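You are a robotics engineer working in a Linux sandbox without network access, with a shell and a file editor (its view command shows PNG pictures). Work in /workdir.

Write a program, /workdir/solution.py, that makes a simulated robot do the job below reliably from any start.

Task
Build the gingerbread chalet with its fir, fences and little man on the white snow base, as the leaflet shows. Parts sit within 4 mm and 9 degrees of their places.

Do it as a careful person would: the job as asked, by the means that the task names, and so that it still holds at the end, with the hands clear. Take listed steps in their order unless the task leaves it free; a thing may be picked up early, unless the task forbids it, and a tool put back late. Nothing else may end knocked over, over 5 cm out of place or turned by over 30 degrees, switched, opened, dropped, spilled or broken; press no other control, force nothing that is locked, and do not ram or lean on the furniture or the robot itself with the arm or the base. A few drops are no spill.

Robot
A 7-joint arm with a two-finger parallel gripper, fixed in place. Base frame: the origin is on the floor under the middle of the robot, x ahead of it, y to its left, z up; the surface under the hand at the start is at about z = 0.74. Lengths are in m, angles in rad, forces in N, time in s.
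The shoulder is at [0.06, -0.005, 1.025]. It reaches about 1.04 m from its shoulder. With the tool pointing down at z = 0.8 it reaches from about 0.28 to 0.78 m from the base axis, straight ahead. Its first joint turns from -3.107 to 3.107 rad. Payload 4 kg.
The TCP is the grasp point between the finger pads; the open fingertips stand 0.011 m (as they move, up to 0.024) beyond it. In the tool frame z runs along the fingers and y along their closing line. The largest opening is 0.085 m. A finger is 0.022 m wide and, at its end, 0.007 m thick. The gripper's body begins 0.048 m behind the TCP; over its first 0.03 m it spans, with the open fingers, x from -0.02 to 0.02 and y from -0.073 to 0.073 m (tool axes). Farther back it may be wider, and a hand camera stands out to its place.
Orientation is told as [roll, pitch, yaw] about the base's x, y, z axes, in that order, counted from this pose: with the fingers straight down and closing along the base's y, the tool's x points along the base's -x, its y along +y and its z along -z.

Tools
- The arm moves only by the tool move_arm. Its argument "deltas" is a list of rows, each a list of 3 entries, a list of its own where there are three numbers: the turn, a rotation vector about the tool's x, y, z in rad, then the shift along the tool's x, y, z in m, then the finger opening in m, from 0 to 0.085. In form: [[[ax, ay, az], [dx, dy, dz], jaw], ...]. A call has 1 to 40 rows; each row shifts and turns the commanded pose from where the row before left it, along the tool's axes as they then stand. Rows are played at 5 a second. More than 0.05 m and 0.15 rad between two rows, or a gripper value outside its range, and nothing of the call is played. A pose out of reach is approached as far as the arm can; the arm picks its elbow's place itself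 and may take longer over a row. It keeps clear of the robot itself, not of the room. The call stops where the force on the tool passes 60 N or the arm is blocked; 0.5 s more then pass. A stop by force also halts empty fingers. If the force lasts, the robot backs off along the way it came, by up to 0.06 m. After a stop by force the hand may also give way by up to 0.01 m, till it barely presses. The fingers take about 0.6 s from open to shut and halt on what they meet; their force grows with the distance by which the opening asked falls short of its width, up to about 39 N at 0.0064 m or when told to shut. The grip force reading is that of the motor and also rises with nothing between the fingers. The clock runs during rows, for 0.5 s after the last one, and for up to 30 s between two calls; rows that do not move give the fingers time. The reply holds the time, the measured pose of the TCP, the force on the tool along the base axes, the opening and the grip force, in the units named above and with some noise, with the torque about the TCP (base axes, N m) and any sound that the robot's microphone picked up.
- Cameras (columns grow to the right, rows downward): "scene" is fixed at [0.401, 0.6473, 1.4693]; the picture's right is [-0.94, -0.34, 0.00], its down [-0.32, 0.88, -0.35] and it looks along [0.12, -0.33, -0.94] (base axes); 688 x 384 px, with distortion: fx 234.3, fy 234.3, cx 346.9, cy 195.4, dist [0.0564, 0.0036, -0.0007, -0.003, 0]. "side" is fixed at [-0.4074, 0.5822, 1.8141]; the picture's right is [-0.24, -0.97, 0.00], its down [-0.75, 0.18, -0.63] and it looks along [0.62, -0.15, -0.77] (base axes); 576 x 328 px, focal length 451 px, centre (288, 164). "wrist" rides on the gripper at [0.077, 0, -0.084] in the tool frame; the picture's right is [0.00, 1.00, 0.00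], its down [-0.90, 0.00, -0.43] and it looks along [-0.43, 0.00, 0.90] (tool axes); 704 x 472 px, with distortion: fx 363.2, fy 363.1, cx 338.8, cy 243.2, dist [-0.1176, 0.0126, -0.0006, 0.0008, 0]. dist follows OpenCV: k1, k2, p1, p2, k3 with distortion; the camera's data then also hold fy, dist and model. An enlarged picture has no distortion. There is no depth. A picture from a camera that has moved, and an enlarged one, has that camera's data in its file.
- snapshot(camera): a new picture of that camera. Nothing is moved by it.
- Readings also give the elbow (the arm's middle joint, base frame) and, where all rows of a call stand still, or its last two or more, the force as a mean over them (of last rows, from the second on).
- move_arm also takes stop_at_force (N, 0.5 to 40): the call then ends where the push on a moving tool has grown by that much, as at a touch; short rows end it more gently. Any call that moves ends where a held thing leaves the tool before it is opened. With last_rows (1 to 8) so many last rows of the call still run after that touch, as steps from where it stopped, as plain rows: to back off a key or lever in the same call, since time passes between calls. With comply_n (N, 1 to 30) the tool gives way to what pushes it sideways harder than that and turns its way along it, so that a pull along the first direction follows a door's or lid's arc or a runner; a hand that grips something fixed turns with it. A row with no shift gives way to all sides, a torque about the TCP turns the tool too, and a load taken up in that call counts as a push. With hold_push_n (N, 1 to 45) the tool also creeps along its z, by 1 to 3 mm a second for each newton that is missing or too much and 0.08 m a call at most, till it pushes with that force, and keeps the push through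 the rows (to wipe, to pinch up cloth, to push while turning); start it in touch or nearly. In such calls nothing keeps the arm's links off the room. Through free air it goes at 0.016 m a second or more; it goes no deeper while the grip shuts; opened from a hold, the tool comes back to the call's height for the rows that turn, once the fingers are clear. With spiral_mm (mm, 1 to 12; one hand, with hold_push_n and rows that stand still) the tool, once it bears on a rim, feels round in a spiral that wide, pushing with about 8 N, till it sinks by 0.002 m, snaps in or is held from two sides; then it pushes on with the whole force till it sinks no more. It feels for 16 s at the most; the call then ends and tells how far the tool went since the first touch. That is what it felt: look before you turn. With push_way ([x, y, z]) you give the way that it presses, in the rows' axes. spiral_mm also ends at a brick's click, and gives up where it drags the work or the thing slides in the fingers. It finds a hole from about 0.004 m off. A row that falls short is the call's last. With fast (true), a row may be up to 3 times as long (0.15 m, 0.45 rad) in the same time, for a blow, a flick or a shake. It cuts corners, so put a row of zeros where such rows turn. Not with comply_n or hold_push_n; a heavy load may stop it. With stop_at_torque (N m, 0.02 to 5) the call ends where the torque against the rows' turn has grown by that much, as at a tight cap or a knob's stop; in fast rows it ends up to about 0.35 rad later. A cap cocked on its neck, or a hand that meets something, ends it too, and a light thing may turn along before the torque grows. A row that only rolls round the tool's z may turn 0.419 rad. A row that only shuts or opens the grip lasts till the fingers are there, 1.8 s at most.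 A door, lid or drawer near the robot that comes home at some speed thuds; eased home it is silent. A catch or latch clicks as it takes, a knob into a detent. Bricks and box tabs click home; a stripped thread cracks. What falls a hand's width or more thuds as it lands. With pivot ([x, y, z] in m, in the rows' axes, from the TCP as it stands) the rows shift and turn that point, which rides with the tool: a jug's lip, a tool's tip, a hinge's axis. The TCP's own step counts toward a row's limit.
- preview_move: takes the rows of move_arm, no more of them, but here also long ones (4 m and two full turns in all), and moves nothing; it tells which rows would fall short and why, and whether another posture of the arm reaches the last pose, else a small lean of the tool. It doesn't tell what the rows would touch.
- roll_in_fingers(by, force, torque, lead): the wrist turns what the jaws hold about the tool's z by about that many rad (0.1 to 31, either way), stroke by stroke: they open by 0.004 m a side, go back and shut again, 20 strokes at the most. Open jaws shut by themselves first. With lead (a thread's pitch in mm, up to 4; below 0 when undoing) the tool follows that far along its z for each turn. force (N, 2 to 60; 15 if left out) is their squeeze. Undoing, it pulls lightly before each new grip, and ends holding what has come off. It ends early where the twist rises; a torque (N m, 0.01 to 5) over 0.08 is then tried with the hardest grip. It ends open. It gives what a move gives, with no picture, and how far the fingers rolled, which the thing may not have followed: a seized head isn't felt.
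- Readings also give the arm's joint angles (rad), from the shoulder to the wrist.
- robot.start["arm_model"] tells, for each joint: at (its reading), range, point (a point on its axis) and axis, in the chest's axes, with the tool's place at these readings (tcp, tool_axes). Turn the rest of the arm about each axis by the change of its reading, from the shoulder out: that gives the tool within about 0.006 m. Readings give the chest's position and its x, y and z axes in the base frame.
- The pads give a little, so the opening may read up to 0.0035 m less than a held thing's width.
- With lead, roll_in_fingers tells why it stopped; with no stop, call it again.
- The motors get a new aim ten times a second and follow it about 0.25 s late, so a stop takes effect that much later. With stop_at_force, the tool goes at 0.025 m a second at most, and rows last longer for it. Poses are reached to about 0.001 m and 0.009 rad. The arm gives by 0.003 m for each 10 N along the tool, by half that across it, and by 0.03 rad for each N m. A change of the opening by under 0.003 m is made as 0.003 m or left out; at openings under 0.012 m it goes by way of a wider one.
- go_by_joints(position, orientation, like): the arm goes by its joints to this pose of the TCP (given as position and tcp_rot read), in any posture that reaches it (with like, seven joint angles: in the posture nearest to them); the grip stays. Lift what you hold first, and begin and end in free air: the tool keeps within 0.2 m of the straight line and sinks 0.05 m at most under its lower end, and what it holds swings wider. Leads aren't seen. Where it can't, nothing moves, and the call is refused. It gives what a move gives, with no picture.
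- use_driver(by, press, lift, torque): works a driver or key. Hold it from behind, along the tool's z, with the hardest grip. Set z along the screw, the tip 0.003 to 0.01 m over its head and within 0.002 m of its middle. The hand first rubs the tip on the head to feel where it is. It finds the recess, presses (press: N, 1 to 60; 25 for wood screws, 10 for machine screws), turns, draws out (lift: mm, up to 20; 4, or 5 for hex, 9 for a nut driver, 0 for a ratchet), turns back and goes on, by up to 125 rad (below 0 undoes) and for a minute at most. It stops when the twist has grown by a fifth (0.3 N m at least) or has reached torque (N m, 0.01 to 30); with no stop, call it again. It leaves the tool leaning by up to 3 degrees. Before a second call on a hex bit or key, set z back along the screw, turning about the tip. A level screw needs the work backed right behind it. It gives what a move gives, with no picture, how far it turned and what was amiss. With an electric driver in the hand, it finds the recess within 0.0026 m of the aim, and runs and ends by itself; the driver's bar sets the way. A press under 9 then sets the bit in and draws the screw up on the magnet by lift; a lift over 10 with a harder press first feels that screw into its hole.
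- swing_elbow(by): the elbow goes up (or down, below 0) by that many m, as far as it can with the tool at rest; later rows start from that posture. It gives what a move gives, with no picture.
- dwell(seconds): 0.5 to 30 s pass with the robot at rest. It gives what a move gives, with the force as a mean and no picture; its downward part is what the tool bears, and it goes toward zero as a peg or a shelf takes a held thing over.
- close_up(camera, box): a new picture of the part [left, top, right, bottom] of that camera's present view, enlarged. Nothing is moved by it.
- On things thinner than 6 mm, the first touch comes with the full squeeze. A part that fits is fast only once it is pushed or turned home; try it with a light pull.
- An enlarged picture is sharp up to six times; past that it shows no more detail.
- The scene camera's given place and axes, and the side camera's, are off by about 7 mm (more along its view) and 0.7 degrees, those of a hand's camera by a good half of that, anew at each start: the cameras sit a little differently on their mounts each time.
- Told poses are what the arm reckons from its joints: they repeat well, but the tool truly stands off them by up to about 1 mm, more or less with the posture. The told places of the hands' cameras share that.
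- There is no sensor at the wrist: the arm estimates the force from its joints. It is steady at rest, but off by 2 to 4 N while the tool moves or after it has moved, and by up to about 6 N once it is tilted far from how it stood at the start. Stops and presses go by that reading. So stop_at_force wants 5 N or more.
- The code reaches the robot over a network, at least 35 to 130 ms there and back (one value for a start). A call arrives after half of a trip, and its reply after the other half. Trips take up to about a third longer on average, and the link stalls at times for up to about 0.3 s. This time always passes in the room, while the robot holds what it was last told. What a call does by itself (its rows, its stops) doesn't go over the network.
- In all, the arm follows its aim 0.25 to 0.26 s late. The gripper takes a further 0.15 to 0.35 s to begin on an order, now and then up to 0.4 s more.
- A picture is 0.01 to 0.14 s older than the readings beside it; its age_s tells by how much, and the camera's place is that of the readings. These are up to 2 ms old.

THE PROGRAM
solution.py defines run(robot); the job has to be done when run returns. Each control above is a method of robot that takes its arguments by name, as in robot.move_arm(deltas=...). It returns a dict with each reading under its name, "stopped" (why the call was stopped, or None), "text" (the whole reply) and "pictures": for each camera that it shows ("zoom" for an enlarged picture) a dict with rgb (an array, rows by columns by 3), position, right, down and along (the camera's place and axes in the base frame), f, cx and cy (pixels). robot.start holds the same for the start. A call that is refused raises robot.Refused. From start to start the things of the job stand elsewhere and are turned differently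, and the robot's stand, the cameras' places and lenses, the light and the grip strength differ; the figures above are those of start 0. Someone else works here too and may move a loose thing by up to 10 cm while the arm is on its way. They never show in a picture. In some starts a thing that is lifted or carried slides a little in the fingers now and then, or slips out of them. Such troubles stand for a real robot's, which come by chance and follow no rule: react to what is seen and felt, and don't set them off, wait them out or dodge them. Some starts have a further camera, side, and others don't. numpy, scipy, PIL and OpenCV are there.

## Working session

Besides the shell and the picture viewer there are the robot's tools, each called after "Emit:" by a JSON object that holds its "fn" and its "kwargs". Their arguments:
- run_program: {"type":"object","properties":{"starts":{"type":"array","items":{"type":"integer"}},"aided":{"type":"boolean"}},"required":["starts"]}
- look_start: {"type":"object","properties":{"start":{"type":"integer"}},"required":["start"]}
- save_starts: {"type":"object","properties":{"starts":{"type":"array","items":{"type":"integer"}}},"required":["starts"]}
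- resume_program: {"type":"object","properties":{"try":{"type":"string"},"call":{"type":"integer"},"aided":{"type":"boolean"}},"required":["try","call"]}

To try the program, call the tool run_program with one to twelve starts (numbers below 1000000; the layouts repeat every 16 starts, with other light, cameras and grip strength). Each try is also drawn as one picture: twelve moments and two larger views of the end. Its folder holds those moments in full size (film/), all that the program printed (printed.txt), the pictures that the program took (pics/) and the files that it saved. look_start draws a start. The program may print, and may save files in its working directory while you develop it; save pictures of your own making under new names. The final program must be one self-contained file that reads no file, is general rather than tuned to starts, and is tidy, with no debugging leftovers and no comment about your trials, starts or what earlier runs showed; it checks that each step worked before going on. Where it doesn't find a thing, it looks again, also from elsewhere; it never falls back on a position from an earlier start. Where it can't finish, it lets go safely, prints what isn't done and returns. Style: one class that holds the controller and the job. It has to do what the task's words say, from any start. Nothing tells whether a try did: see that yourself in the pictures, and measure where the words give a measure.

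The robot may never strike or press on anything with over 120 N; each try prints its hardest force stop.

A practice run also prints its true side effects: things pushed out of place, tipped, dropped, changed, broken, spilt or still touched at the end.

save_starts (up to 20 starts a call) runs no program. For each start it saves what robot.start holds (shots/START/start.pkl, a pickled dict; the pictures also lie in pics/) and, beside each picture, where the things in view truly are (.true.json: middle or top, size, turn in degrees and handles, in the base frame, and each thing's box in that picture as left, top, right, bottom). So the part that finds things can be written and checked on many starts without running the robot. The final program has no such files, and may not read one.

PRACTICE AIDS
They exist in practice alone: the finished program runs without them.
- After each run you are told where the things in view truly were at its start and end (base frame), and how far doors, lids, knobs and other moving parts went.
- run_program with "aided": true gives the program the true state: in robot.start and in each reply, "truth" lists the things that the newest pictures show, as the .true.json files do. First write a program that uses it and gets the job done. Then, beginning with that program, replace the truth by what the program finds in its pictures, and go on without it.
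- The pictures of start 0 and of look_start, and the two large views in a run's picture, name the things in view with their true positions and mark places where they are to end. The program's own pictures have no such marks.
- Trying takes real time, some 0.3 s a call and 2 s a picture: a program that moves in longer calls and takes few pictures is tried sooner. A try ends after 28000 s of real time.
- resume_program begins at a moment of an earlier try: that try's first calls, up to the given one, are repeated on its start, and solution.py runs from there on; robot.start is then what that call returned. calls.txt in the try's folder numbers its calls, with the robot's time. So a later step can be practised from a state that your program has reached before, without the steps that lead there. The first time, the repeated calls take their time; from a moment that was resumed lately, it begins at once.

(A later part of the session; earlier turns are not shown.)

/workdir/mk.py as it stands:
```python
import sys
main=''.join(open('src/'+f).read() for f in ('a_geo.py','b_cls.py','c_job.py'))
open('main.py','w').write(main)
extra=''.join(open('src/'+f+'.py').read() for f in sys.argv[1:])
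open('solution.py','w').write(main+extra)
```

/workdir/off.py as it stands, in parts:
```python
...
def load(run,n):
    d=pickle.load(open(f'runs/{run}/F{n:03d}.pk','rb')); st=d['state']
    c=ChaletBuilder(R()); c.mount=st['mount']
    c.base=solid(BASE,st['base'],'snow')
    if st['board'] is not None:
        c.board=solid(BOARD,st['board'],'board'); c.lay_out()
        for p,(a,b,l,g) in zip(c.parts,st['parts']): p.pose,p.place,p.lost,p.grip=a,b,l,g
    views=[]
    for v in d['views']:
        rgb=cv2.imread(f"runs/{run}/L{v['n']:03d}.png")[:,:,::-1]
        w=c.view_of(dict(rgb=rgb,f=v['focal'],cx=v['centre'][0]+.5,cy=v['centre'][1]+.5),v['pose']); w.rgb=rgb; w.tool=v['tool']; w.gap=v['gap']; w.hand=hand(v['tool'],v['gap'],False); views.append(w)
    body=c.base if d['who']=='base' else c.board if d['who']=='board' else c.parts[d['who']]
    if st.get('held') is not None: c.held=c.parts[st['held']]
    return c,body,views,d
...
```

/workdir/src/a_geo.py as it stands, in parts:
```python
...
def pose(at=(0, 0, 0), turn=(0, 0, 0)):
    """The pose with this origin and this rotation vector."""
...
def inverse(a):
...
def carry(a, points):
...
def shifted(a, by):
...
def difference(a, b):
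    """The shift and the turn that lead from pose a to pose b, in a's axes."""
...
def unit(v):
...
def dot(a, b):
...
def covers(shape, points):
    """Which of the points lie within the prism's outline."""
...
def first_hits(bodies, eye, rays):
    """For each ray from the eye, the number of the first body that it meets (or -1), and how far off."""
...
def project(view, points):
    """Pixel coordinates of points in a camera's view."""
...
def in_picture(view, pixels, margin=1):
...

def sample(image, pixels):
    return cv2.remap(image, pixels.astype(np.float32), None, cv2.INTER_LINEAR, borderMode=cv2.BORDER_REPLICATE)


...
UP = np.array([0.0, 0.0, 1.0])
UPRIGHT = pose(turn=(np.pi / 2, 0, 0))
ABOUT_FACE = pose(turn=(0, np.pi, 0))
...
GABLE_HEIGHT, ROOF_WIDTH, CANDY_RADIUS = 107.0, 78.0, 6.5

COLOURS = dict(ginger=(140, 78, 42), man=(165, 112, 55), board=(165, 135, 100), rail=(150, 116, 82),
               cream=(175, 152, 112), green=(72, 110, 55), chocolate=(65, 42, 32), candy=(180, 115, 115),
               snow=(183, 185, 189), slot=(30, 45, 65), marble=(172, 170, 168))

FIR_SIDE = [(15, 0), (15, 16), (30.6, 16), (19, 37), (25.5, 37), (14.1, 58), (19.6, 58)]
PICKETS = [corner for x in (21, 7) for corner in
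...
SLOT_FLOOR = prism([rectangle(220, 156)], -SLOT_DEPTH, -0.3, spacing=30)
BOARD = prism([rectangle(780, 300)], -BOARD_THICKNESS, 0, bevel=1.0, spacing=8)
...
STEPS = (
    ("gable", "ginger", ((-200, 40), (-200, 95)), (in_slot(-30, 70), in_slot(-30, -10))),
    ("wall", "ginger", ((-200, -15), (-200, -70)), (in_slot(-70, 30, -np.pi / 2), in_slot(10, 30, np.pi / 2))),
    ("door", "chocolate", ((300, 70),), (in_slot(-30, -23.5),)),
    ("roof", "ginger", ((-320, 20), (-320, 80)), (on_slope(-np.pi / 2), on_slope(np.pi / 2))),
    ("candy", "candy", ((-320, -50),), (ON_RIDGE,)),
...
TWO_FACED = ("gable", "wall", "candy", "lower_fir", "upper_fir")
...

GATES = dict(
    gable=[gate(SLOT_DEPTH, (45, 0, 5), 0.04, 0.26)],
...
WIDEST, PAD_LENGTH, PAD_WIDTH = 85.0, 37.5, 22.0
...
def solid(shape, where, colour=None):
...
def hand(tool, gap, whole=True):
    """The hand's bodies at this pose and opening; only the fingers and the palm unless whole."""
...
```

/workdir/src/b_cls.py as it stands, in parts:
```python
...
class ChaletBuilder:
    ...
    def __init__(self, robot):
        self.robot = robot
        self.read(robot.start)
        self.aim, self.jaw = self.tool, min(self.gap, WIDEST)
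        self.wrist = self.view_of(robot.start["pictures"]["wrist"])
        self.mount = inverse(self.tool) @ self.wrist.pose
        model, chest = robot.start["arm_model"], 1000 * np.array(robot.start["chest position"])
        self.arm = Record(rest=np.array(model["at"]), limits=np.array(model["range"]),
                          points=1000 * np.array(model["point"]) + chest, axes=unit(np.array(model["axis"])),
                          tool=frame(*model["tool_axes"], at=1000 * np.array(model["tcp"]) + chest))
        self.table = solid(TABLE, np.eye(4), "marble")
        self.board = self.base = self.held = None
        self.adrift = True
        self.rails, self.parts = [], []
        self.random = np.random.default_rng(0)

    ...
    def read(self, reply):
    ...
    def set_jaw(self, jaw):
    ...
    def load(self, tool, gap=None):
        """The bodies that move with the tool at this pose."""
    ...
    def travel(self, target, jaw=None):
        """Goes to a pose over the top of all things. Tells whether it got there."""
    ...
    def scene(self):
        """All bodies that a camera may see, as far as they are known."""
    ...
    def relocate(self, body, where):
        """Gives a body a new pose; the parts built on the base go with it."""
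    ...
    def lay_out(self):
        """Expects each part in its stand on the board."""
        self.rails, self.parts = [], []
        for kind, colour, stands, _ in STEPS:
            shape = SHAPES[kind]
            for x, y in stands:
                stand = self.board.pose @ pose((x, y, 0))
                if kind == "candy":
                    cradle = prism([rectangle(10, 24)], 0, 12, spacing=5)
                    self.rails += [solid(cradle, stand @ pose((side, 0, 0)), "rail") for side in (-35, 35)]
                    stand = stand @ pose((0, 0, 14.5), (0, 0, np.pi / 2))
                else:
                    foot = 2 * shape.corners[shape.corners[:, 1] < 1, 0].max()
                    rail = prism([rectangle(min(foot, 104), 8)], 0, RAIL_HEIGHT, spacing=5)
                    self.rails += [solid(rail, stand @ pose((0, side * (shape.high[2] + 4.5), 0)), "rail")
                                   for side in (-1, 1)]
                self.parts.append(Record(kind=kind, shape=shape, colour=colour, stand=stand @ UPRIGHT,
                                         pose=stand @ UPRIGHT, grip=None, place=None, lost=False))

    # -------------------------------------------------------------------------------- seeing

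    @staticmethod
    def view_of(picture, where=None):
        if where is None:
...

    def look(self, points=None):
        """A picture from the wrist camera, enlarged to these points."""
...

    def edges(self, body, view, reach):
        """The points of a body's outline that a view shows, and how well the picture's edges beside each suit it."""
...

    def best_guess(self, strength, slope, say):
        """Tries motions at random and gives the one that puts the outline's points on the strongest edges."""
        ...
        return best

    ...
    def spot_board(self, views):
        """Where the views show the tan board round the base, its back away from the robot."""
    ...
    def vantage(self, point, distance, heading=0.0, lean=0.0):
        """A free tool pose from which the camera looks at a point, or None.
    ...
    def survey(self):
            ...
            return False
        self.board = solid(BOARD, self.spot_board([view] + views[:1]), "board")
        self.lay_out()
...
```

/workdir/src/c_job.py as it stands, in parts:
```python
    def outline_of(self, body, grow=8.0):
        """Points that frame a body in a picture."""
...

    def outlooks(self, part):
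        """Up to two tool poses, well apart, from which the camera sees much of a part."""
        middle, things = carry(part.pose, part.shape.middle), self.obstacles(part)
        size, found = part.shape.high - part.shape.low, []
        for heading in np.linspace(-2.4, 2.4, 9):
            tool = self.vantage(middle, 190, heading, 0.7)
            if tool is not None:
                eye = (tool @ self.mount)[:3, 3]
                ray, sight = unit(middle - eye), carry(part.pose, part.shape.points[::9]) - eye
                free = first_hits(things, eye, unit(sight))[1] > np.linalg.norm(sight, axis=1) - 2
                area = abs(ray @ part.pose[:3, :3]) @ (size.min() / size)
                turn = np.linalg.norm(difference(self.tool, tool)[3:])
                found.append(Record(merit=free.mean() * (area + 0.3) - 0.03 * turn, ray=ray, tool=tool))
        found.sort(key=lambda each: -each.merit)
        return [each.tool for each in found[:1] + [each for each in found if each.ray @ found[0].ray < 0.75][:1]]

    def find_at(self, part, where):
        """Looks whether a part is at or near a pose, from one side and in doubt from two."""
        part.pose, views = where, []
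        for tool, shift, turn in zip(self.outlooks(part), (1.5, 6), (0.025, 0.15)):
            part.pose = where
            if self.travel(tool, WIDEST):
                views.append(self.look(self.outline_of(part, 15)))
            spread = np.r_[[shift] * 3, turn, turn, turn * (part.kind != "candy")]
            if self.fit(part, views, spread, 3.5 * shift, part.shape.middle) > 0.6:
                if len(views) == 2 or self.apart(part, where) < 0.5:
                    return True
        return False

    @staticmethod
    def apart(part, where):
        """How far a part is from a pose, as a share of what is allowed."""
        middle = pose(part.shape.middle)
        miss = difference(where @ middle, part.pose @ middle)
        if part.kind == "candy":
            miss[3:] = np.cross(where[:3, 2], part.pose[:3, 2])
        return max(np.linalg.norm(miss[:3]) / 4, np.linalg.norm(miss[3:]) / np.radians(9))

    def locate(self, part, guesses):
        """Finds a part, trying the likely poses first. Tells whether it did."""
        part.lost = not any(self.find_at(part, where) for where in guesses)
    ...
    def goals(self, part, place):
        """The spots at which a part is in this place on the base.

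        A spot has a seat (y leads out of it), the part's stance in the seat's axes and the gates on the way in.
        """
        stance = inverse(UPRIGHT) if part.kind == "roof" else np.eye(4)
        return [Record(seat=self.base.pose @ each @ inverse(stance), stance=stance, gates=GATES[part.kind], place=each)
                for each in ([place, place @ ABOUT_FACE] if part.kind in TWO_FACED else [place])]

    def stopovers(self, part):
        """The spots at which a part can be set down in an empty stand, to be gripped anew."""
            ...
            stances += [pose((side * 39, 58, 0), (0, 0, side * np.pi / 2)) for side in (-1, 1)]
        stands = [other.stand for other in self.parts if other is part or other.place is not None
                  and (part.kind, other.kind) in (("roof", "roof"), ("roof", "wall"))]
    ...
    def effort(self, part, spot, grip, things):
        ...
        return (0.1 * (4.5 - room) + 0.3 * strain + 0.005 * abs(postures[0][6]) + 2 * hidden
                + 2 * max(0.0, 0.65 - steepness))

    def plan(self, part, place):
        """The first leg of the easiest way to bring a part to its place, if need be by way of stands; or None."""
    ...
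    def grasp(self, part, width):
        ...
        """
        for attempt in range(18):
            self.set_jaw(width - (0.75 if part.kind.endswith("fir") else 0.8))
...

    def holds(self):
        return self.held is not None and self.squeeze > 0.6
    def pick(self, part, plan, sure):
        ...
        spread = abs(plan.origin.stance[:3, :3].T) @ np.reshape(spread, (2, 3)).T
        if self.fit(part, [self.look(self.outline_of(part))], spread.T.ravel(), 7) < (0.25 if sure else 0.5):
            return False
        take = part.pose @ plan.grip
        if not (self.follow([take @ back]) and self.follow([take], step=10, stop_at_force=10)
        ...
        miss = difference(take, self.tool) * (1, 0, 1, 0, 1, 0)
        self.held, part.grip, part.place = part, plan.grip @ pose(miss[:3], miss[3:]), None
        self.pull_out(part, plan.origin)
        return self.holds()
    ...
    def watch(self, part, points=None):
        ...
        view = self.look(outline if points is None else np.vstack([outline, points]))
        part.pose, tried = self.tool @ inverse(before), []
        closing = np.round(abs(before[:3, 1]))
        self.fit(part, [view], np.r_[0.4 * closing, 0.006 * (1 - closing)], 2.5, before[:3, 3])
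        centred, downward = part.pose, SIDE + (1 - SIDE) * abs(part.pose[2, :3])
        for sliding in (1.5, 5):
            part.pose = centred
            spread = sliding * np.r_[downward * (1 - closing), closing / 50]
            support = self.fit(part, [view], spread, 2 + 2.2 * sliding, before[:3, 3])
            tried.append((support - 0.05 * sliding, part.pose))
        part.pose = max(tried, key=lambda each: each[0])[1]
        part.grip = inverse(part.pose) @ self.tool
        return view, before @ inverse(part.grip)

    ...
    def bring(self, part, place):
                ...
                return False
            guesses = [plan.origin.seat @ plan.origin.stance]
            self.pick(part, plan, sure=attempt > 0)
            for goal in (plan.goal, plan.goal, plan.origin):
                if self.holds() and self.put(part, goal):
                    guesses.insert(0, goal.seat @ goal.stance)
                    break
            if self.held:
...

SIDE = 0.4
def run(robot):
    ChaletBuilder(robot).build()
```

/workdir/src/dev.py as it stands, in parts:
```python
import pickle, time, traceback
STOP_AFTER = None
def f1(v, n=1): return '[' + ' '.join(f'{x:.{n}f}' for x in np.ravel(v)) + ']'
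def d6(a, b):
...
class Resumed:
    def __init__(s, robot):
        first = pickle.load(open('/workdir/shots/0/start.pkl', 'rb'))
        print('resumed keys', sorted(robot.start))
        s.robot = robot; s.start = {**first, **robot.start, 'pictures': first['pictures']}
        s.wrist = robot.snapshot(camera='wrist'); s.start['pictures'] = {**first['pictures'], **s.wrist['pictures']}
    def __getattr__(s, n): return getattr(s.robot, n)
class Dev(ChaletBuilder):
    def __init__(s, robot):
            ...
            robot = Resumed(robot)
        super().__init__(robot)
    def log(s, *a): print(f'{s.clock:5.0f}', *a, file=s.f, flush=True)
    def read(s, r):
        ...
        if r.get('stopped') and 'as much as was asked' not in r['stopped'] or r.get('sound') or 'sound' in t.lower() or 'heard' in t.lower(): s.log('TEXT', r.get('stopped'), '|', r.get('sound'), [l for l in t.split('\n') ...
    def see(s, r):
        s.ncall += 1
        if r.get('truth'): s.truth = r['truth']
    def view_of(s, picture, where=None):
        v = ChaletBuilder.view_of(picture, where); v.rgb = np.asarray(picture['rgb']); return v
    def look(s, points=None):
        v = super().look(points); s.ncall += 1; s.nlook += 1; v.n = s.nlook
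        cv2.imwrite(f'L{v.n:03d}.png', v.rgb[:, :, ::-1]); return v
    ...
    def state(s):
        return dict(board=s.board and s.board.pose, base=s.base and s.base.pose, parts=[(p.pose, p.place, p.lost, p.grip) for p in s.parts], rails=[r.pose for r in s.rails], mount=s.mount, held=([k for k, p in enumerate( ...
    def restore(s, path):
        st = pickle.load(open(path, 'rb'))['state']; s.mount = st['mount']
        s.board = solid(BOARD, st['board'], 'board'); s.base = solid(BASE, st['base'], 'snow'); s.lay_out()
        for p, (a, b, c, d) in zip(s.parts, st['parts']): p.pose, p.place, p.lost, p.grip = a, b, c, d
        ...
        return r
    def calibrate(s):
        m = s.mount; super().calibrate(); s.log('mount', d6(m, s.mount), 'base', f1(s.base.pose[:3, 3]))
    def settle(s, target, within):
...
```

View /workdir/v/a.jpg

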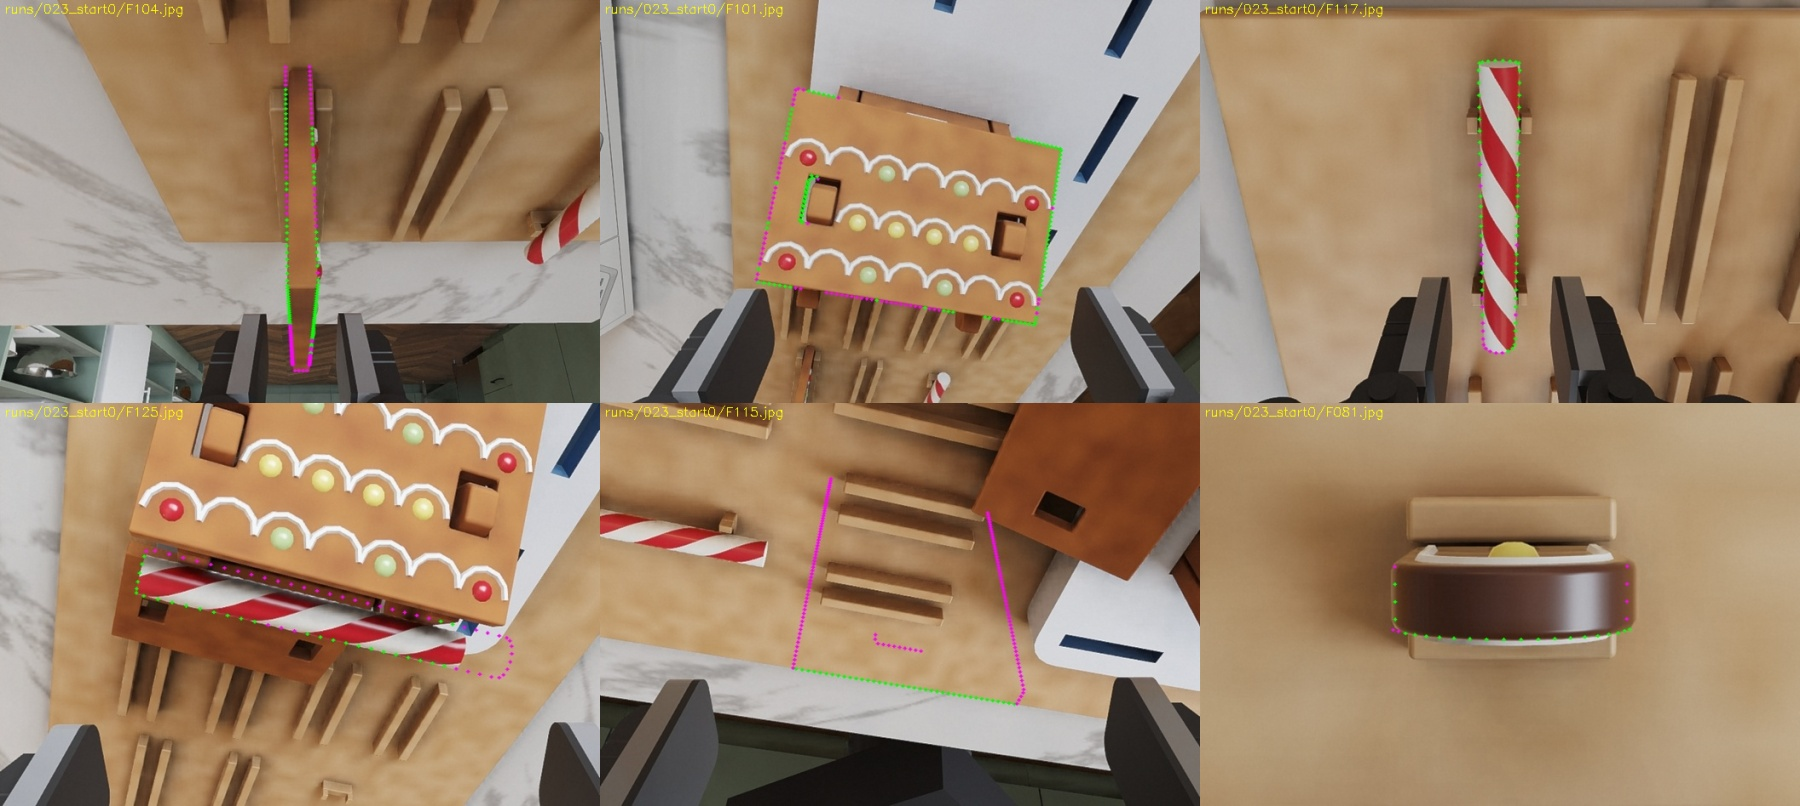

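```bash
cd /workdir && python3 - <<'EOF'
s=open('src/b_cls.py').read()
old=s[s.index("    def edges(self, body, view, reach):"):s.index("    def best_guess(")]
new='''    def outline(self, body, view):
        """The points of a body's outline that a view shows, each with the step in colour to be expected there.

        Of a held part, which is seen edge on, the corners within the outline count as well.
        """
        shape, turn, eye = body.shape, body.pose[:3, :3], view.pose[:3, 3]
        points = carry(body.pose, shape.points)
        rays = unit(points - eye)
        side, cap = (normals @ turn.T for normals in shape.faces)
        border = np.where(shape.hole_rim, dot(cap, rays) < 0, dot(side, rays) * dot(cap, rays) < 0)
        corner = (shape.along[:, 2] > 0.5) & (dot(side, cap) < 0.8) & (body is self.held)
        along = shape.along @ turn.T
        outward = np.cross(along, rays)
        keep = (border | corner & (dot(side, rays) < 0)) & in_picture(view, project(view, points), 6)
        keep &= np.linalg.norm(outward, axis=1) > 0.2
        points, along, outward, side, cap = points[keep], along[keep], unit(outward[keep]), side[keep], cap[keep]
        rim, border, corner = shape.hole_rim[keep], border[keep], corner[keep]
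        outward[dot(outward, side + cap * ~rim[:, None]) < 0] *= -1
        depth = np.linalg.norm(points - eye, axis=1)

        sink = UP * -4.5 * (body is self.held)  # a held part may stand higher in a slot than is thought
        bodies = [solid(other.shape, shifted(other.pose, sink), other.colour)
                  for other in self.scene() if other is not body]
        bodies = [body] + bodies + view.hand
        probes = np.vstack([points + outward * by for by in (-0.8, 0.05, 1.0)])
        which, far = (found.reshape(3, -1) for found in first_hits(bodies, eye, unit(probes - eye)))
        colours = [body.colour if (body.colour, other.colour) in BLENDING else other.colour or body.colour
                   for other in bodies]
        tones = np.array([COLOURS[colour] for colour in colours]) + 12.0
        contrast = 2 * (tones[0] - tones[which[2]]) / (tones[0] + tones[which[2]])
        weights = contrast - 0.93 * contrast.mean(1, keepdims=True)
        keep = (which[0] == 0) & (far[1] > depth - 1) & (corner | contrast.any(1))
        keep &= (far[2] > depth - 1) | corner & (which[2] == 0)
        inset = shape.bevel * (border & ~rim) * np.minimum(abs(dot(outward, side)), abs(dot(outward, cap)))
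        expected = dot(weights, contrast)[keep]
        return Record(points=(points - outward * inset[:, None])[keep], along=along[keep], outward=outward[keep],
                      depth=depth[keep], weights=weights[keep], expected=expected,
                      trust=np.clip(expected / 0.4, 0.4, 1))

    def edges(self, body, view, reach):
        """A body's outline in a view, and how well the picture's edges beside each of its points suit it."""
        edges = self.outline(body, view)
        if not len(edges.points):
            return None
        blur = max(1.2 * np.median(edges.depth) / view.focal, reach / 14, 0.12)
        offsets = np.linspace(-reach - 3 * blur, reach + 3 * blur, 121)
        line = edges.points[:, None] + offsets[:, None] * edges.outward[:, None]
        light = sum(sample(view.light, project(view, line + by * edges.along[:, None])) for by in (-0.6, 0, 0.6))
        width = blur / (offsets[1] - offsets[0])
        sides = np.clip(np.arange(121) + np.rint([[-2.5 * width], [2.5 * width]]).astype(int), 0, 120)
        level = gaussian_filter1d(light, width / 2, axis=1)[:, sides].mean(1)
        change = -2.9 * width * gaussian_filter1d(light, width, axis=1, order=1) / level
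        plain = np.linalg.norm(change - 0.6 * change.mean(2, keepdims=True), axis=2) / 0.17
        expected = np.maximum(edges.expected, 0.03)[:, None]
        edges.strength = np.where(expected > 0.03, dot(change, edges.weights[:, None]) / expected, plain)
        edges.span, edges.blur = np.full(len(line), offsets[-1]), np.full(len(line), blur)
        return edges

    def filled(self, body, views):
        """How much of where the views should show a body has its colour, and not that of what lies behind it."""
        shape, votes = body.shape, []
        inside = self.random.uniform(shape.low, shape.high, (400, 3))
        points = carry(body.pose, inside[covers(shape, inside)])
        for view in views:
            others = [other for other in self.scene() if other is not body]
            eye, pixels = view.pose[:3, 3], project(view, points)
            rays, tints = unit(points - eye), tint([COLOURS[other.colour] for other in others + [body]])
            behind = tints[first_hits(others, eye, rays)[0]]
            seen = tint(sample(view.light, pixels[None])[0] * self.balance - 12)
            keep = (first_hits([body] + others + view.hand, eye, rays)[0] == 0) & in_picture(view, pixels)
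            keep &= np.linalg.norm(behind - tints[-1], axis=1) > 0.25
            votes += list(dot(seen - (behind + tints[-1]) / 2, tints[-1] - behind)[keep] > 0)
        return np.mean(votes) if len(votes) > 25 else 1.0

    def fit(self, body, views, spread, reach, pivot=(0, 0, 0)):
        """Moves a body till its outline lies on the views' edges; gives the share of the outline that does.

        The spread tells how far off it may be along and about its own axes, the reach how far its edges may be.
        """
        spread, expected, support = np.maximum(spread, 1e-5), body.pose @ pose(pivot), 0.0
        for stage, span in enumerate([reach] + [span for span in (4.0, 2.0, 1.2) if span < reach]):
            found = [edges for edges in (self.edges(body, view, span) for view in views) if edges]
            if sum(len(edges.points) for edges in found) < 8:
                return 0.0
            edges = Record(**{name: np.concatenate([vars(e)[name] for e in found]) for name in vars(found[0])})
            axes, rows = body.pose @ pose(pivot), np.arange(len(edges.points))
            outward, arms = edges.outward @ axes[:3, :3], carry(inverse(axes), edges.points)
            slope, telling = (np.c_[way, np.cross(arms, way)] for way in (outward, outward * (abs(outward) > 0.3)))
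            trusted = telling.T * edges.trust
            leverage = dot(trusted.T @ np.linalg.inv(trusted @ telling + np.diag(0.3 / spread ** 2)), telling)
            say = np.clip(leverage, 1e-4, 0.15)
            offsets = np.linspace(-1, 1, 121) * edges.span[:, None]
            strength, drift, step = edges.strength, difference(expected, axes), np.zeros(6)
            if stage == 0:
                step = spread * self.best_guess(strength, 60 * slope * spread / edges.span[:, None], say)
            before, after = np.roll(strength, 1, 1), np.roll(strength, -1, 1)
            peaks = (strength > 0.25) & (strength >= before) & (strength > after)
            bend = np.where(peaks, 2 * strength - before - after, 1.0)
            offsets = offsets + peaks * (after - before) / (2 * bend) * edges.span[:, None] / 60
            for slack in np.geomspace(span / 4, max(span / 10, 0.15), 6):
                slack = np.maximum(slack, 0.7 * edges.blur)[:, None]
                miss = offsets - (slope @ step)[:, None]
                merit = peaks * np.minimum(strength / 0.6, 1) * np.exp(-0.5 * (miss / slack) ** 2)
                best = merit.argmax(1)
                weighted = trusted * merit[rows, best] / (2 * slack[:, 0]) ** 2
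                step = np.linalg.solve(weighted @ slope + np.diag(spread ** -2.0),
                                       weighted @ offsets[rows, best] - drift / spread ** 2)
            self.relocate(body, axes @ pose(step[:3], step[3:]) @ inverse(pose(pivot)))
            miss = abs(offsets - (slope @ step)[:, None])
            support = np.average((peaks & (miss < np.maximum(0.45, 1.2 * edges.blur)[:, None])).any(1), weights=say)
        return support

'''
s=s.replace(old,new)
s=s.replace("        self.adrift = True\n        self.rails","        self.adrift, self.balance = True, np.ones(3)\n        self.rails")
s=s.replace('''        self.board = solid(BOARD, self.spot_board(''','''        snow = project(view, carry(self.base.pose, SLOT_FLOOR.points))
        self.balance = (np.array(COLOURS["snow"]) + 12) / np.median(sample(view.light, snow[None])[0], axis=0)
        self.board = solid(BOARD, self.spot_board(''')
s=s.replace("pose=stand @ UPRIGHT, grip=None, place=None, lost=False))","pose=stand @ UPRIGHT, grip=None, support=0, place=None, lost=False))")
open('src/b_cls.py','w').write(s)

s=open('src/a_geo.py').read()
s=s.replace('''def sample(image, pixels):''','''def tint(rgb):
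    """Colours as two ratios and a brightness; shade changes the ratios but little."""
    red, green, blue = np.log(np.maximum(rgb, 0) + 12.0).T
    return np.c_[red - green, green - blue, 0.25 * green]


def sample(image, pixels):''')
s=s.replace('''marble=(172, 170, 168))
''','''marble=(172, 170, 168))
BLENDING = (("chocolate", "ginger"),)  # the glossy door mirrors the gable behind it
''')
open('src/a_geo.py','w').write(s)

s=open('src/c_job.py').read()
old=s[s.index("    def outlooks(self, part):"):s.index("    @staticmethod\n    def apart")]
new='''    def outlooks(self, part):
        """Up to three tool poses from which the camera sees a part, each adding the most to those before it."""
        middle, found, chosen = carry(part.pose, part.shape.middle), [], []
        for heading in np.linspace(-2.4, 2.4, 9):
            tool = self.vantage(middle, 190, heading, 0.7)
            if tool is not None:
                view = Record(**{**vars(self.wrist), "pose": tool @ self.mount, "hand": hand(tool, WIDEST, False)})
                seen = self.outline(part, view)
                slope = np.c_[seen.outward, np.cross(seen.points - middle, seen.outward) / 30]
                found.append((tool, slope.T * seen.trust ** 2 @ slope / 3))
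        known, last = np.eye(6), self.tool
        while found and len(chosen) < 3:
            best = np.argmax([np.linalg.slogdet(known + gain)[1] - 0.3 * np.linalg.norm(difference(last, tool)[3:])
                              for tool, gain in found])
            last, gain = found.pop(best)
            known = known + gain
            chosen.append(last)
        return chosen

    def find_at(self, part, where):
        """Looks whether a part is at or near a pose, from one side and in doubt from more."""
        part.pose, views = where, []
        for tool in self.outlooks(part):
            if not self.travel(tool, WIDEST):
                continue
            views.append(self.look(self.outline_of(solid(part.shape, where), 15)))
            tried = []
            for shift, turn in ((1.5, 0.025), (6, 0.15))[:len(views)]:
                part.pose, spread = where, np.r_[[shift] * 3, turn, turn, turn * (part.kind != "candy")]
                support = self.fit(part, views, spread, 3.5 * shift, part.shape.middle)
                tried.append((support - 0.02 * shift - max(0.0, 0.55 - self.filled(part, views)), part.pose))
            support, part.pose = max(tried, key=lambda each: each[0])
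            if support > 0.7 - 0.08 * len(views) and (len(views) > 1 or self.apart(part, where) < 0.5):
                return True
            if support < 0.1 * len(views):
                break
        part.pose = where
        return False

'''
s=s.replace(old,new)
old=s[s.index("        part.pose, tried = self.tool @ inverse(before), []"):s.index("        part.grip = inverse(part.pose) @ self.tool\n        return view")]
new='''        part.pose, tried = self.tool @ inverse(before), []
        closing = np.round(abs(before[:3, 1]))
        self.fit(part, [view], np.r_[0.4 * closing, 0.006 * (1 - closing)], 2.5, before[:3, 3])
        centred, downward = part.pose, 0.4 + 0.6 * abs(part.pose[2, :3])
        for sliding in (1.5, 5):
            part.pose, spread = centred, sliding * np.r_[downward * (1 - closing), closing / 50]
            support = self.fit(part, [view], spread, 2 + 2.4 * sliding, before[:3, 3])
            tried.append((support - 0.06 * sliding, support, part.pose))
            if support > part.support - 0.15:
                break
        _, part.support, part.pose = max(tried, key=lambda each: each[0])
'''
s=s.replace(old,new)
s=s.replace("SIDE = 0.4\n","")
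old=s[s.index("        for attempt in range(18):"):s.index("    def holds(self):")]
new='''        squeeze = 0.75 if part.kind.endswith("fir") else 1.6 if width == ROOF_WIDTH else 0.8
        for attempt in range(20):
            self.set_jaw(width - squeeze)
            if max(1.6, (2.3 if 12 < width < ROOF_WIDTH else 3.2) - 0.15 * max(0, attempt - 6)) <= self.squeeze < 9:
                return abs(self.gap - width) < 3
            self.set_jaw(width + 5)
        return False

'''
s=s.replace(old,new)
s=s.replace('''        if self.fit(part, [self.look(self.outline_of(part))], spread.T.ravel(), 7) < (0.25 if sure else 0.5):
            return False
''','''        views = [self.look(self.outline_of(part))]
        support = self.fit(part, views, spread.T.ravel() * (0.4 if sure else 1), 7)
        if (support < 0.5 or self.filled(part, views) < 0.5) and not sure:
            return False
''')
s=s.replace("        self.held, part.grip, part.place = part, plan.grip @ pose(miss[:3], miss[3:]), None\n",
"        self.held, part.grip, part.support, part.place = part, plan.grip @ pose(miss[:3], miss[3:]), 0.8, None\n")
open('src/c_job.py','w').write(s)
EOF
python3 mk.py dev && cat > t11.py <<'EOF'
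from off import *
import re,os
run=sys.argv[1]
for line in open(f'runs/{run}/log.txt'):
    m=re.search(r'fit(\d+) L\[([\d, ]+)\] (\w+) ([\d.]+)',line)
    if not m or m[3] in('base','board'): continue
    c,b,views,d=load(run,int(m[1]))
    if os.path.exists(f'runs/{run}/balance.npy'): c.balance=np.load(f'runs/{run}/balance.npy')
    r=c.fit(b,views,d['spread'],d['reach'],d['pivot']); out=f'{m[1]} {m[3]} was {m[4]} now {r:.2f} fill {c.filled(b,views):.2f}'
    # absent hypotheses: parts still in their stands put at their places
    done=[p for p in c.parts if p.place is not None or p is b]; ab=[]
    k=0
    for kind,_,stands,places in STEPS:
        for pl in places:
            p=c.parts[k]; k+=1; w=c.base.pose@pl
            if any(np.linalg.norm(carry(q.pose,q.shape.middle)-carry(w,p.shape.middle))<12 and q.kind==kind for q in c.parts): continue
            p=[q for q in c.parts if q.kind==kind and q.place is None and q is not b]
            if not p or not in_picture(views[0],project(views[0],carry(w,p[0].shape.middle)),30): continue
            p=p[0]; old=p.pose; p.pose=w; f=c.filled(p,views); 
            if f<1: s=c.fit(p,views,np.r_[1.5,1.5,1.5,.025,.025,.025],5,p.shape.middle); ab.append(f'{kind[:5]}:{s:.1f}/{f:.1f}')
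            p.pose=old
    print(out,'|',*ab)
EOF
python3 t11.py 023_start0
```

```text
1 gable was 0.91 now 0.92 fill 0.94 |
28 gable was 0.91 now 0.89 fill 0.85 | wall:0.6/0.0
29 gable was 0.91 now 0.91 fill 0.94 |
43 gable was 0.89 now 0.85 fill 0.92 | gable:0.0/0.0 wall:0.3/0.0 wall:0.2/0.0 door:0.0/0.0 roof:0.0/0.0 roof:0.0/0.0 lower:0.0/0.0 upper:0.0/0.0 fence:0.1/0.0 fence:0.1/0.0 man:0.1/0.0
44 gable was 0.76 now 0.74 fill 0.94 |
54 gable was 0.90 now 0.88 fill 0.86 | wall:0.0/0.0 wall:0.1/0.1 roof:0.0/0.0 roof:0.0/0.0 candy:0.0/0.1 fence:0.0/0.0 fence:0.0/0.0 man:0.0/0.0
55 gable was 0.82 now 0.80 fill 0.85 | wall:0.2/0.0 wall:0.1/0.1 door:0.2/0.1 roof:0.1/0.1 roof:0.0/0.1 candy:0.2/0.1 fence:0.0/0.0 fence:0.1/0.0 man:0.0/0.0
56 wall was 0.62 now 0.56 fill 0.99 |
67 wall was 0.93 now 0.93 fill 0.92 | door:0.0/0.0 roof:0.1/0.4 roof:0.2/0.0 candy:0.0/0.0
68 wall was 0.77 now 0.69 fill 0.99 |
80 wall was 0.93 now 0.93 fill 0.91 | door:0.2/0.0 roof:0.0/0.0 lower:0.0/0.0 upper:0.0/0.0
81 door was 0.73 now 0.67 fill 0.62 |
90 door was 0.36 now 0.65 fill 0.87 | fence:0.0/0.0
91 door was 0.42 now 0.00 fill 0.90 | fence:0.0/0.0
92 door was 0.07 now 0.07 fill 0.00 |
93 door was 0.06 now 0.05 fill 0.03 |
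94 roof was 0.73 now 0.74 fill 0.91 |
101 roof was 0.61 now 0.70 fill 0.57 | roof:0.1/0.4 candy:0.0/0.0 fence:0.2/0.1 fence:0.1/0.0 man:0.0/0.0
102 roof was 0.32 now 0.30 fill 1.00 |
103 roof was 0.92 now 0.93 fill 0.78 |
104 roof was 0.33 now 0.34 fill 1.00 |
109 roof was 0.95 now 0.97 fill 1.00 | fence:0.1/0.0
110 roof was 0.96 now 0.93 fill 0.78 |
111 roof was 0.91 now 0.91 fill 0.83 |
112 roof was 0.95 now 0.93 fill 0.77 |
113 roof was 0.93 now 0.92 fill 0.82 |
114 roof was 0.95 now 0.93 fill 0.78 |
115 roof was 0.28 now 0.31 fill 0.25 | fence:0.0/0.0
116 roof was 0.31 now 0.32 fill 0.40 | fence:0.0/0.0
117 candy was 0.58 now 0.55 fill 0.53 |
125 candy was 0.37 now 0.17 fill 0.52 | fence:0.2/0.1
126 candy was 0.26 now 0.26 fill 0.37 | door:0.6/0.8 roof:0.1/0.1 fence:0.2/0.2
127 candy was 0.00 now 0.00 fill 0.00 |
128 candy was 0.00 now 0.00 fill 0.00 |
129 lower_fir was 0.83 now 0.82 fill 1.00 |
136 lower_fir was 0.90 now 0.90 fill 0.93 | upper:0.1/0.0 fence:0.1/0.1 man:0.1/0.0
137 upper_fir was 0.82 now 0.82 fill 0.99 |
146 upper_fir was 0.94 now 0.94 fill 0.92 | fence:0.0/0.1 fence:0.1/0.0 man:0.0/0.0
147 fence was 0.98 now 0.98 fill 1.00 |
155 fence was 0.92 now 0.92 fill 0.96 |
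156 fence was 0.91 now 0.91 fill 1.00 |
164 fence was 0.70 now 0.73 fill 0.77 | man:0.0/0.0
165 man was 0.55 now 0.54 fill 0.29 |
172 man was 0.80 now 0.80 fill 0.89 |
173 man was 0.80 now 0.80 fill 0.93 |
```

```bash
cd /workdir && python3 - <<'EOF'
s=open('src/a_geo.py').read()
s=s.replace("man=(165, 112, 55)","man=(172, 126, 66)")
open('src/a_geo.py','w').write(s)
s=open('src/c_job.py').read()
s=s.replace('''        return [Record(seat=self.base.pose @ each @ inverse(stance), stance=stance, gates=GATES[part.kind], place=each)
                for each in ([place, place @ ABOUT_FACE] if part.kind in TWO_FACED else [place])]''','''        return [spot_at(self.base.pose @ each @ inverse(stance), stance, GATES[part.kind], place=each)
                for each in ([place, place @ ABOUT_FACE] if part.kind in TWO_FACED else [place])]''')
old=s[s.index("        stands = [other.stand for other"):s.index("    @staticmethod\n    def entry")]
new='''        owners = [other for other in self.parts if other is part or other.place is not None
                  and (part.kind, other.kind) in (("roof", "roof"), ("roof", "wall"))]
        return [spot_at(owner.stand @ facing, stance, gates * (part.kind != "candy"), 0.4 * (owner.kind != part.kind))
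                for owner, facing, stance in product(owners, (np.eye(4), ABOUT_FACE), stances)]

    def origin(self, part, place):
        """The spot at which a part is now."""
        spot = min(self.stopovers(part) + self.goals(part, place),
                   key=lambda spot: self.apart(part, spot.seat @ spot.stance))
        if self.apart(part, spot.seat @ spot.stance) > 7:
            spot = spot_at(pose(part.pose[:3, 3]) @ UPRIGHT)
        return spot_at(spot.seat, inverse(spot.seat) @ part.pose, spot.gates)

'''
s=s.replace(old,new)
s=s.replace('''        """The spots at which a part is in this place on the base.

        A spot has a seat (y leads out of it), the part's stance in the seat's axes and the gates on the way in.
        """
''','''        """The spots at which a part is in this place on the base."""
''')
s=s.replace("                + 2 * max(0.0, 0.65 - steepness))","                + 2 * max(0.0, 0.65 - steepness) + spot.risk)")
s=s.replace('''            guesses = [plan.origin.seat @ plan.origin.stance]
''','''            guesses = [part.pose]
''')
s=s.replace('''                    guesses.insert(0, goal.seat @ goal.stance)
''','''                    leans = (0, 0.35, -0.35) if goal.risk else (0,)
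                    guesses = [goal.seat @ pose(turn=(lean, 0, 0)) @ goal.stance for lean in leans] + guesses
''')
open('src/c_job.py','w').write(s)
s=open('src/a_geo.py').read()
s=s.replace('''GATES = dict(''','''def spot_at(seat, stance=np.eye(4), gates=(), risk=0.0, place=None):
    """Where a part can be: a seat (y leads out of it), the part's stance in the seat's axes, the gates on the way in."""
    return Record(seat=seat, stance=stance, gates=gates, risk=risk, place=place)


GATES = dict(''')
open('src/a_geo.py','w').write(s)

s=open('src/dev.py').read()
s=s.replace('''    def see(s, r):
        s.ncall += 1
        if r.get('truth'): s.truth = r['truth']
''','''    def see(s, r): s.ncall += 1
    def told(s, r):
        things = r.get('truth') or []
        if isinstance(things, dict): things = things.get('things', [])
        for t in things:
            at = 1000 * np.array(t.get('centre') or t.get('middle')); seen = s.truth.setdefault(t['name'], [])
            if s.held and NAMES[s.held.kind] in t['name']:
                mid = carry(s.tool @ inverse(s.held.grip), s.held.shape.middle)
                if np.linalg.norm(at - mid) < 25:
                    s.log('   TRUE held off', f1((at - mid) @ (s.tool @ inverse(s.held.grip))[:3, :3]), 'in tool', f1(carry(inverse(s.tool), at)), t['yaw'], t['tilt']); continue
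            if not any(np.linalg.norm(at - p) < 2.5 for p in seen):
                if s.nlook > 0: s.log('   TRUE new', t['name'], f1(at, 0), t.get('yaw'), t.get('tilt'))
                seen.append(at)
''')
s=s.replace("v = super().look(points); s.ncall += 1; s.nlook += 1; v.n = s.nlook","v = super().look(points); s.ncall += 1; s.nlook += 1; v.n = s.nlook; s.told(s.robot.last)")
s=s.replace('''        super().__init__(robot)
    def log''','''        s.told(robot.start) if robot.start.get('truth') and not setattr(s, 'held', None) else None
        super().__init__(Spy(robot))
    def log''')
s=s.replace('''class Dev(ChaletBuilder):''','''NAMES = dict(gable='gable', wall='wall', door='door', roof='roof', candy='candy', lower_fir='split top', upper_fir='split foot', fence='fence', man='man')
class Spy:
    def __init__(s, robot): s.robot = robot
    def close_up(s, **k): s.last = s.robot.close_up(**k); return s.last
    def __getattr__(s, n): return getattr(s.robot, n)
class Dev(ChaletBuilder):''')
s=s.replace("mount=s.mount, held=","mount=s.mount, balance=s.balance, held=")
s=s.replace("s.mount = st['mount']\n","s.mount = st['mount']; s.balance = st.get('balance', s.balance)\n")
s=s.replace('''    def calibrate(s):''','''    def filled(s, body, views):
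        r = super().filled(body, views); s.log(f'  filled {r:.2f}'); return r
    def calibrate(s):''')
s=s.replace("s.log('mount', d6(m, s.mount), 'base', f1(s.base.pose[:3, 3]))","s.log('mount', d6(m, s.mount), 'base', f1(s.base.pose[:3, 3]), 'balance', f1(s.balance, 2))")
s=s.replace("print('resumed keys', sorted(robot.start))\n        ","")
s=s.replace("pickle.load(open('/workdir/shots/0/start.pkl', 'rb'))","pickle.load(open(f'/workdir/shots/{START}/start.pkl', 'rb'))").replace("STOP_AFTER = None","STOP_AFTER = None; START = 0")
open('src/dev.py','w').write(s)
s=open('off.py').read()
s=s.replace("c.mount=st['mount']","c.mount=st['mount']; c.balance=st.get('balance',c.balance)")
open('off.py','w').write(s)
EOF
python3 mk.py dev && python3 -c "import solution" && python3 t9.py 023_start0 man wall | tail -18 && python3 tplan.py 0 2>&1 | tail -20
```

```text
57 wall [0.58 0.80] [-0.01 -0.04 0.29][-3 1 -0] 3.1>0.1 1.5>0.8 1.3>0.3
60 wall [0.56 0.73] [0.06 0.13 0.28][-3 3 3] 3.0>0.6 8.8>2.6 1.8>1.7
63 wall [0.60 0.93] [0.27 -1.02 0.24][-3 3 0] 4.1>0.2 1.5>0.3 4.6>0.3
64 wall [0.56 1.00] [0.11 -0.81 -0.24][1 1 -3] 3.9>0.2 4.6>4.5 4.7>0.2
65 wall [0.85 0.89] [-0.42 -0.27 0.04][0 1 -8] 3.6>4.3 5.2>5.6 2.1>1.3
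66 wall [0.91 0.83] [-0.27 -0.32 0.02][0 2 -4] 3.5>2.8 5.3>5.7 1.6>0.7
69 wall [0.53 0.73] [0.22 -0.39 0.33][-3 6 -0] 3.4>3.4 5.4>5.0 4.6>0.8
72 wall [0.50 0.67] [0.05 -0.32 0.34][-4 5 -4] 3.5>4.5 2.5>0.7 4.9>5.2
75 wall [0.48 0.67] [0.19 -0.38 -0.27][3 1 -0] 3.4>0.3 4.8>0.4 1.2>0.3
77 wall [0.58 1.00] [0.32 -0.53 0.50][-2 1 0] 3.6>0.6 1.3>0.4 3.0>0.6
78 wall [0.93 0.70] [-0.40 0.07 0.07][-0 3 -9] 3.3>3.0 7.6>7.5 2.1>1.3
79 wall [0.91 1.00] [-0.34 0.09 0.05][0 2 -8] 3.2>1.2 5.1>5.0 4.4>1.1
166 man [0.92 0.80] [0.29 0.62 0.26][-4 1 4] 2.5>0.7 4.9>1.6 6.8>1.6
168 man [1.00 0.80] [0.35 0.57 -0.12][0 1 5] 2.6>0.7 3.8>2.4 3.4>1.2
170 man [0.91 0.40] [-0.06 0.55 -0.23][2 0 -0] 2.5>0.7 1.2>2.0 2.1>2.0
171 man [0.77 0.43] [-0.05 0.56 -0.24][2 0 -0] 2.5>0.7 5.6>1.8 4.0>4.2
21 12 48
0 ga0 ga0 wa0 wa0 doE-20 roC0 roC40[-161  -15   58]>rW-50u1.7 caE0 lo0 up0 feE0 feE0 ma0 21
```

Emit:
{"fn": "run_program", "kwargs": {"starts": [1,2,3], "aided": true}}

```text
start 1: the program ran to its end; ended at 1112 s after 636 calls; force stops 0; side effects: none; picture: runs/026_start1/film.png
truly, at the start (base frame, m): snow base middle [0.582, 0.332, 0.765], turned -44.0 degrees; gingerbread gable middle [0.46, 0.494, 0.805], turned -44.0 degrees; gingerbread wall middle [0.383, 0.415, 0.781], turned -44.0 degrees; gingerbread roof middle [0.361, 0.563, 0.791], turned -44.0 degrees; white chocolate fence middle [0.761, 0.086, 0.772], turned -44.0 degrees; gingerbread gable middle [0.499, 0.533, 0.805], turned -44.0 degrees; gingerbread wall middle [0.422, 0.454, 0.781], turned -44.0 degrees; gingerbread roof middle [0.403, 0.606, 0.791], turned -44.0 degrees; white chocolate fence middle [0.8, 0.126, 0.772], turned -44.0 degrees; candy stick middle [0.312, 0.513, 0.766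], turned -115.0 degrees; chocolate door middle [0.838, 0.165, 0.779], turned -44.0 degrees; fir half with a split top middle [0.735, 0.224, 0.79], turned -44.0 degrees; fir half with a split foot middle [0.774, 0.263, 0.799], turned -44.0 degrees; gingerbread man middle [0.676, 0.163, 0.787], turned -44.0 degrees; chalet board middle [0.575, 0.325, 0.752], turned -44.0 degrees
truly, at the end (base frame, m): snow base middle [0.582, 0.332, 0.765], turned -44.0 degrees; gingerbread gable middle [0.61, 0.404, 0.819], turned 136.0 degrees; gingerbread wall middle [0.612, 0.348, 0.795], turned -134.0 degrees; gingerbread roof middle [0.56, 0.397, 0.847], turned -134.0 degrees; white chocolate fence middle [0.477, 0.337, 0.786], turned -44.0 degrees; gingerbread gable middle [0.554, 0.346, 0.819], turned 136.0 degrees; gingerbread wall middle [0.553, 0.403, 0.795], turned -135.0 degrees; gingerbread roof middle [0.604, 0.353, 0.847], turned 46.0 degrees; white chocolate fence middle [0.546, 0.27, 0.786], turned -44.0 degrees; candy stick middle [0.582, 0.375, 0.88], turned 136.0 degrees; chocolate door middle [0.544, 0.336, 0.793], turned -44.0 degrees; fir half with a split top middle [0.663, 0.302, 0.804], turned -44.0 degrees; fir half with a split foot middle [0.663, 0.302, 0.813], turned 46.0 degrees; gingerbread man middle [0.603, 0.242, 0.801], turned -44.0 degrees; chalet board middle [0.575, 0.325, 0.752], turned -44.0 degrees; chalet leaflet middle [0.803, 0.539, 0.873], turned -49.0 degrees
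Not done: candy

start 2: the program ran to its end; ended at 1093 s after 694 calls; force stops 0; side effects: none; picture: runs/026_start2/film.png
truly, at the start (base frame, m): snow base middle [0.484, -0.096, 0.765], turned 171.0 degrees; gingerbread gable middle [0.535, 0.08, 0.805], turned -90.0 degrees; gingerbread wall middle [0.425, 0.08, 0.781], turned -90.0 degrees; gingerbread roof middle [0.515, 0.2, 0.791], turned -90.0 degrees; white chocolate fence middle [0.455, -0.42, 0.772], turned -90.0 degrees; gingerbread gable middle [0.59, 0.08, 0.805], turned -90.0 degrees; gingerbread wall middle [0.48, 0.08, 0.781], turned -90.0 degrees; gingerbread roof middle [0.575, 0.2, 0.791], turned -90.0 degrees; white chocolate fence middle [0.51, -0.42, 0.772], turned -90.0 degrees; candy stick middle [0.445, 0.2, 0.766], turned -102.0 degrees; chocolate door middle [0.565, -0.42, 0.779], turned -90.0 degrees; fir half with a split top middle [0.535, -0.305, 0.79], turned -90.0 degrees; fir half with a split foot middle [0.59, -0.305, 0.799], turned -90.0 degrees; gingerbread man middle [0.45, -0.305, 0.787], turned -90.0 degrees; chalet board middle [0.495, -0.12, 0.752], turned -90.0 degrees
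truly, at the end (base frame, m): snow base middle [0.484, -0.096, 0.765], turned 171.0 degrees; gingerbread gable middle [0.515, -0.091, 0.819], turned 171.0 degrees; gingerbread wall middle [0.47, -0.124, 0.795], turned 81.0 degrees; gingerbread roof middle [0.54, -0.136, 0.847], turned 81.0 degrees; white chocolate fence middle [0.572, -0.04, 0.786], turned 171.0 degrees; gingerbread gable middle [0.503, -0.17, 0.819], turned 171.0 degrees; gingerbread wall middle [0.549, -0.135, 0.795], turned 81.0 degrees; gingerbread roof middle [0.478, -0.127, 0.847], turned -99.0 degrees; white chocolate fence middle [0.478, -0.024, 0.786], turned 171.0 degrees; candy stick middle [0.445, 0.2, 0.766], turned -28.0 degrees; chocolate door middle [0.517, -0.077, 0.793], turned 171.0 degrees; fir half with a split top middle [0.401, -0.118, 0.804], turned -9.0 degrees; fir half with a split foot middle [0.401, -0.118, 0.813], turned -99.0 degrees; gingerbread man middle [0.414, -0.034, 0.801], turned 171.0 degrees; chalet board middle [0.495, -0.12, 0.752], turned -90.0 degrees; chalet leaflet middle [0.797, -0.04, 0.873], turned -92.0 degrees
Not done: candy

start 3: the program ran to its end; ended at 1530 s after 1028 calls; force stops 0; side effects: none; picture: runs/026_start3/film.png
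truly, at the start (base frame, m): snow base middle [0.537, 0.368, 0.765], turned -129.0 degrees; gingerbread gable middle [0.407, 0.563, 0.805], turned -46.0 degrees; gingerbread wall middle [0.328, 0.486, 0.781], turned -46.0 degrees; gingerbread roof middle [0.31, 0.635, 0.791], turned -46.0 degrees; white chocolate fence middle [0.697, 0.147, 0.772], turned -46.0 degrees; gingerbread gable middle [0.447, 0.601, 0.805], turned -46.0 degrees; gingerbread wall middle [0.368, 0.524, 0.781], turned -46.0 degrees; gingerbread roof middle [0.353, 0.677, 0.791], turned -46.0 degrees; white chocolate fence middle [0.736, 0.185, 0.772], turned -46.0 degrees; candy stick middle [0.259, 0.586, 0.766], turned -116.0 degrees; chocolate door middle [0.776, 0.223, 0.779], turned -46.0 degrees; fir half with a split top middle [0.675, 0.285, 0.79], turned -46.0 degrees; fir half with a split foot middle [0.714, 0.323, 0.799], turned -46.0 degrees; gingerbread man middle [0.613, 0.226, 0.787], turned -46.0 degrees
truly, at the end (base frame, m): snow base middle [0.537, 0.368, 0.765], turned -129.0 degrees; gingerbread gable middle [0.61, 0.347, 0.819], turned -129.0 degrees; gingerbread wall middle [0.554, 0.341, 0.795], turned 141.0 degrees; gingerbread roof middle [0.599, 0.396, 0.847], turned 141.0 degrees; white chocolate fence middle [0.531, 0.472, 0.786], turned -129.0 degrees; gingerbread gable middle [0.547, 0.397, 0.819], turned 52.0 degrees; gingerbread wall middle [0.604, 0.404, 0.795], turned 141.0 degrees; gingerbread roof middle [0.559, 0.347, 0.847], turned -39.0 degrees; white chocolate fence middle [0.471, 0.398, 0.786], turned -128.0 degrees; candy stick middle [0.579, 0.372, 0.88], turned -135.0 degrees; chocolate door middle [0.537, 0.406, 0.793], turned -129.0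 degrees; fir half with a split top middle [0.516, 0.285, 0.804], turned 52.0 degrees; fir half with a split foot middle [0.516, 0.285, 0.813], turned -38.0 degrees; gingerbread man middle [0.449, 0.338, 0.801], turned -129.0 degrees; chalet board middle [0.517, 0.391, 0.752], turned -46.0 degrees
Not done: candy
```

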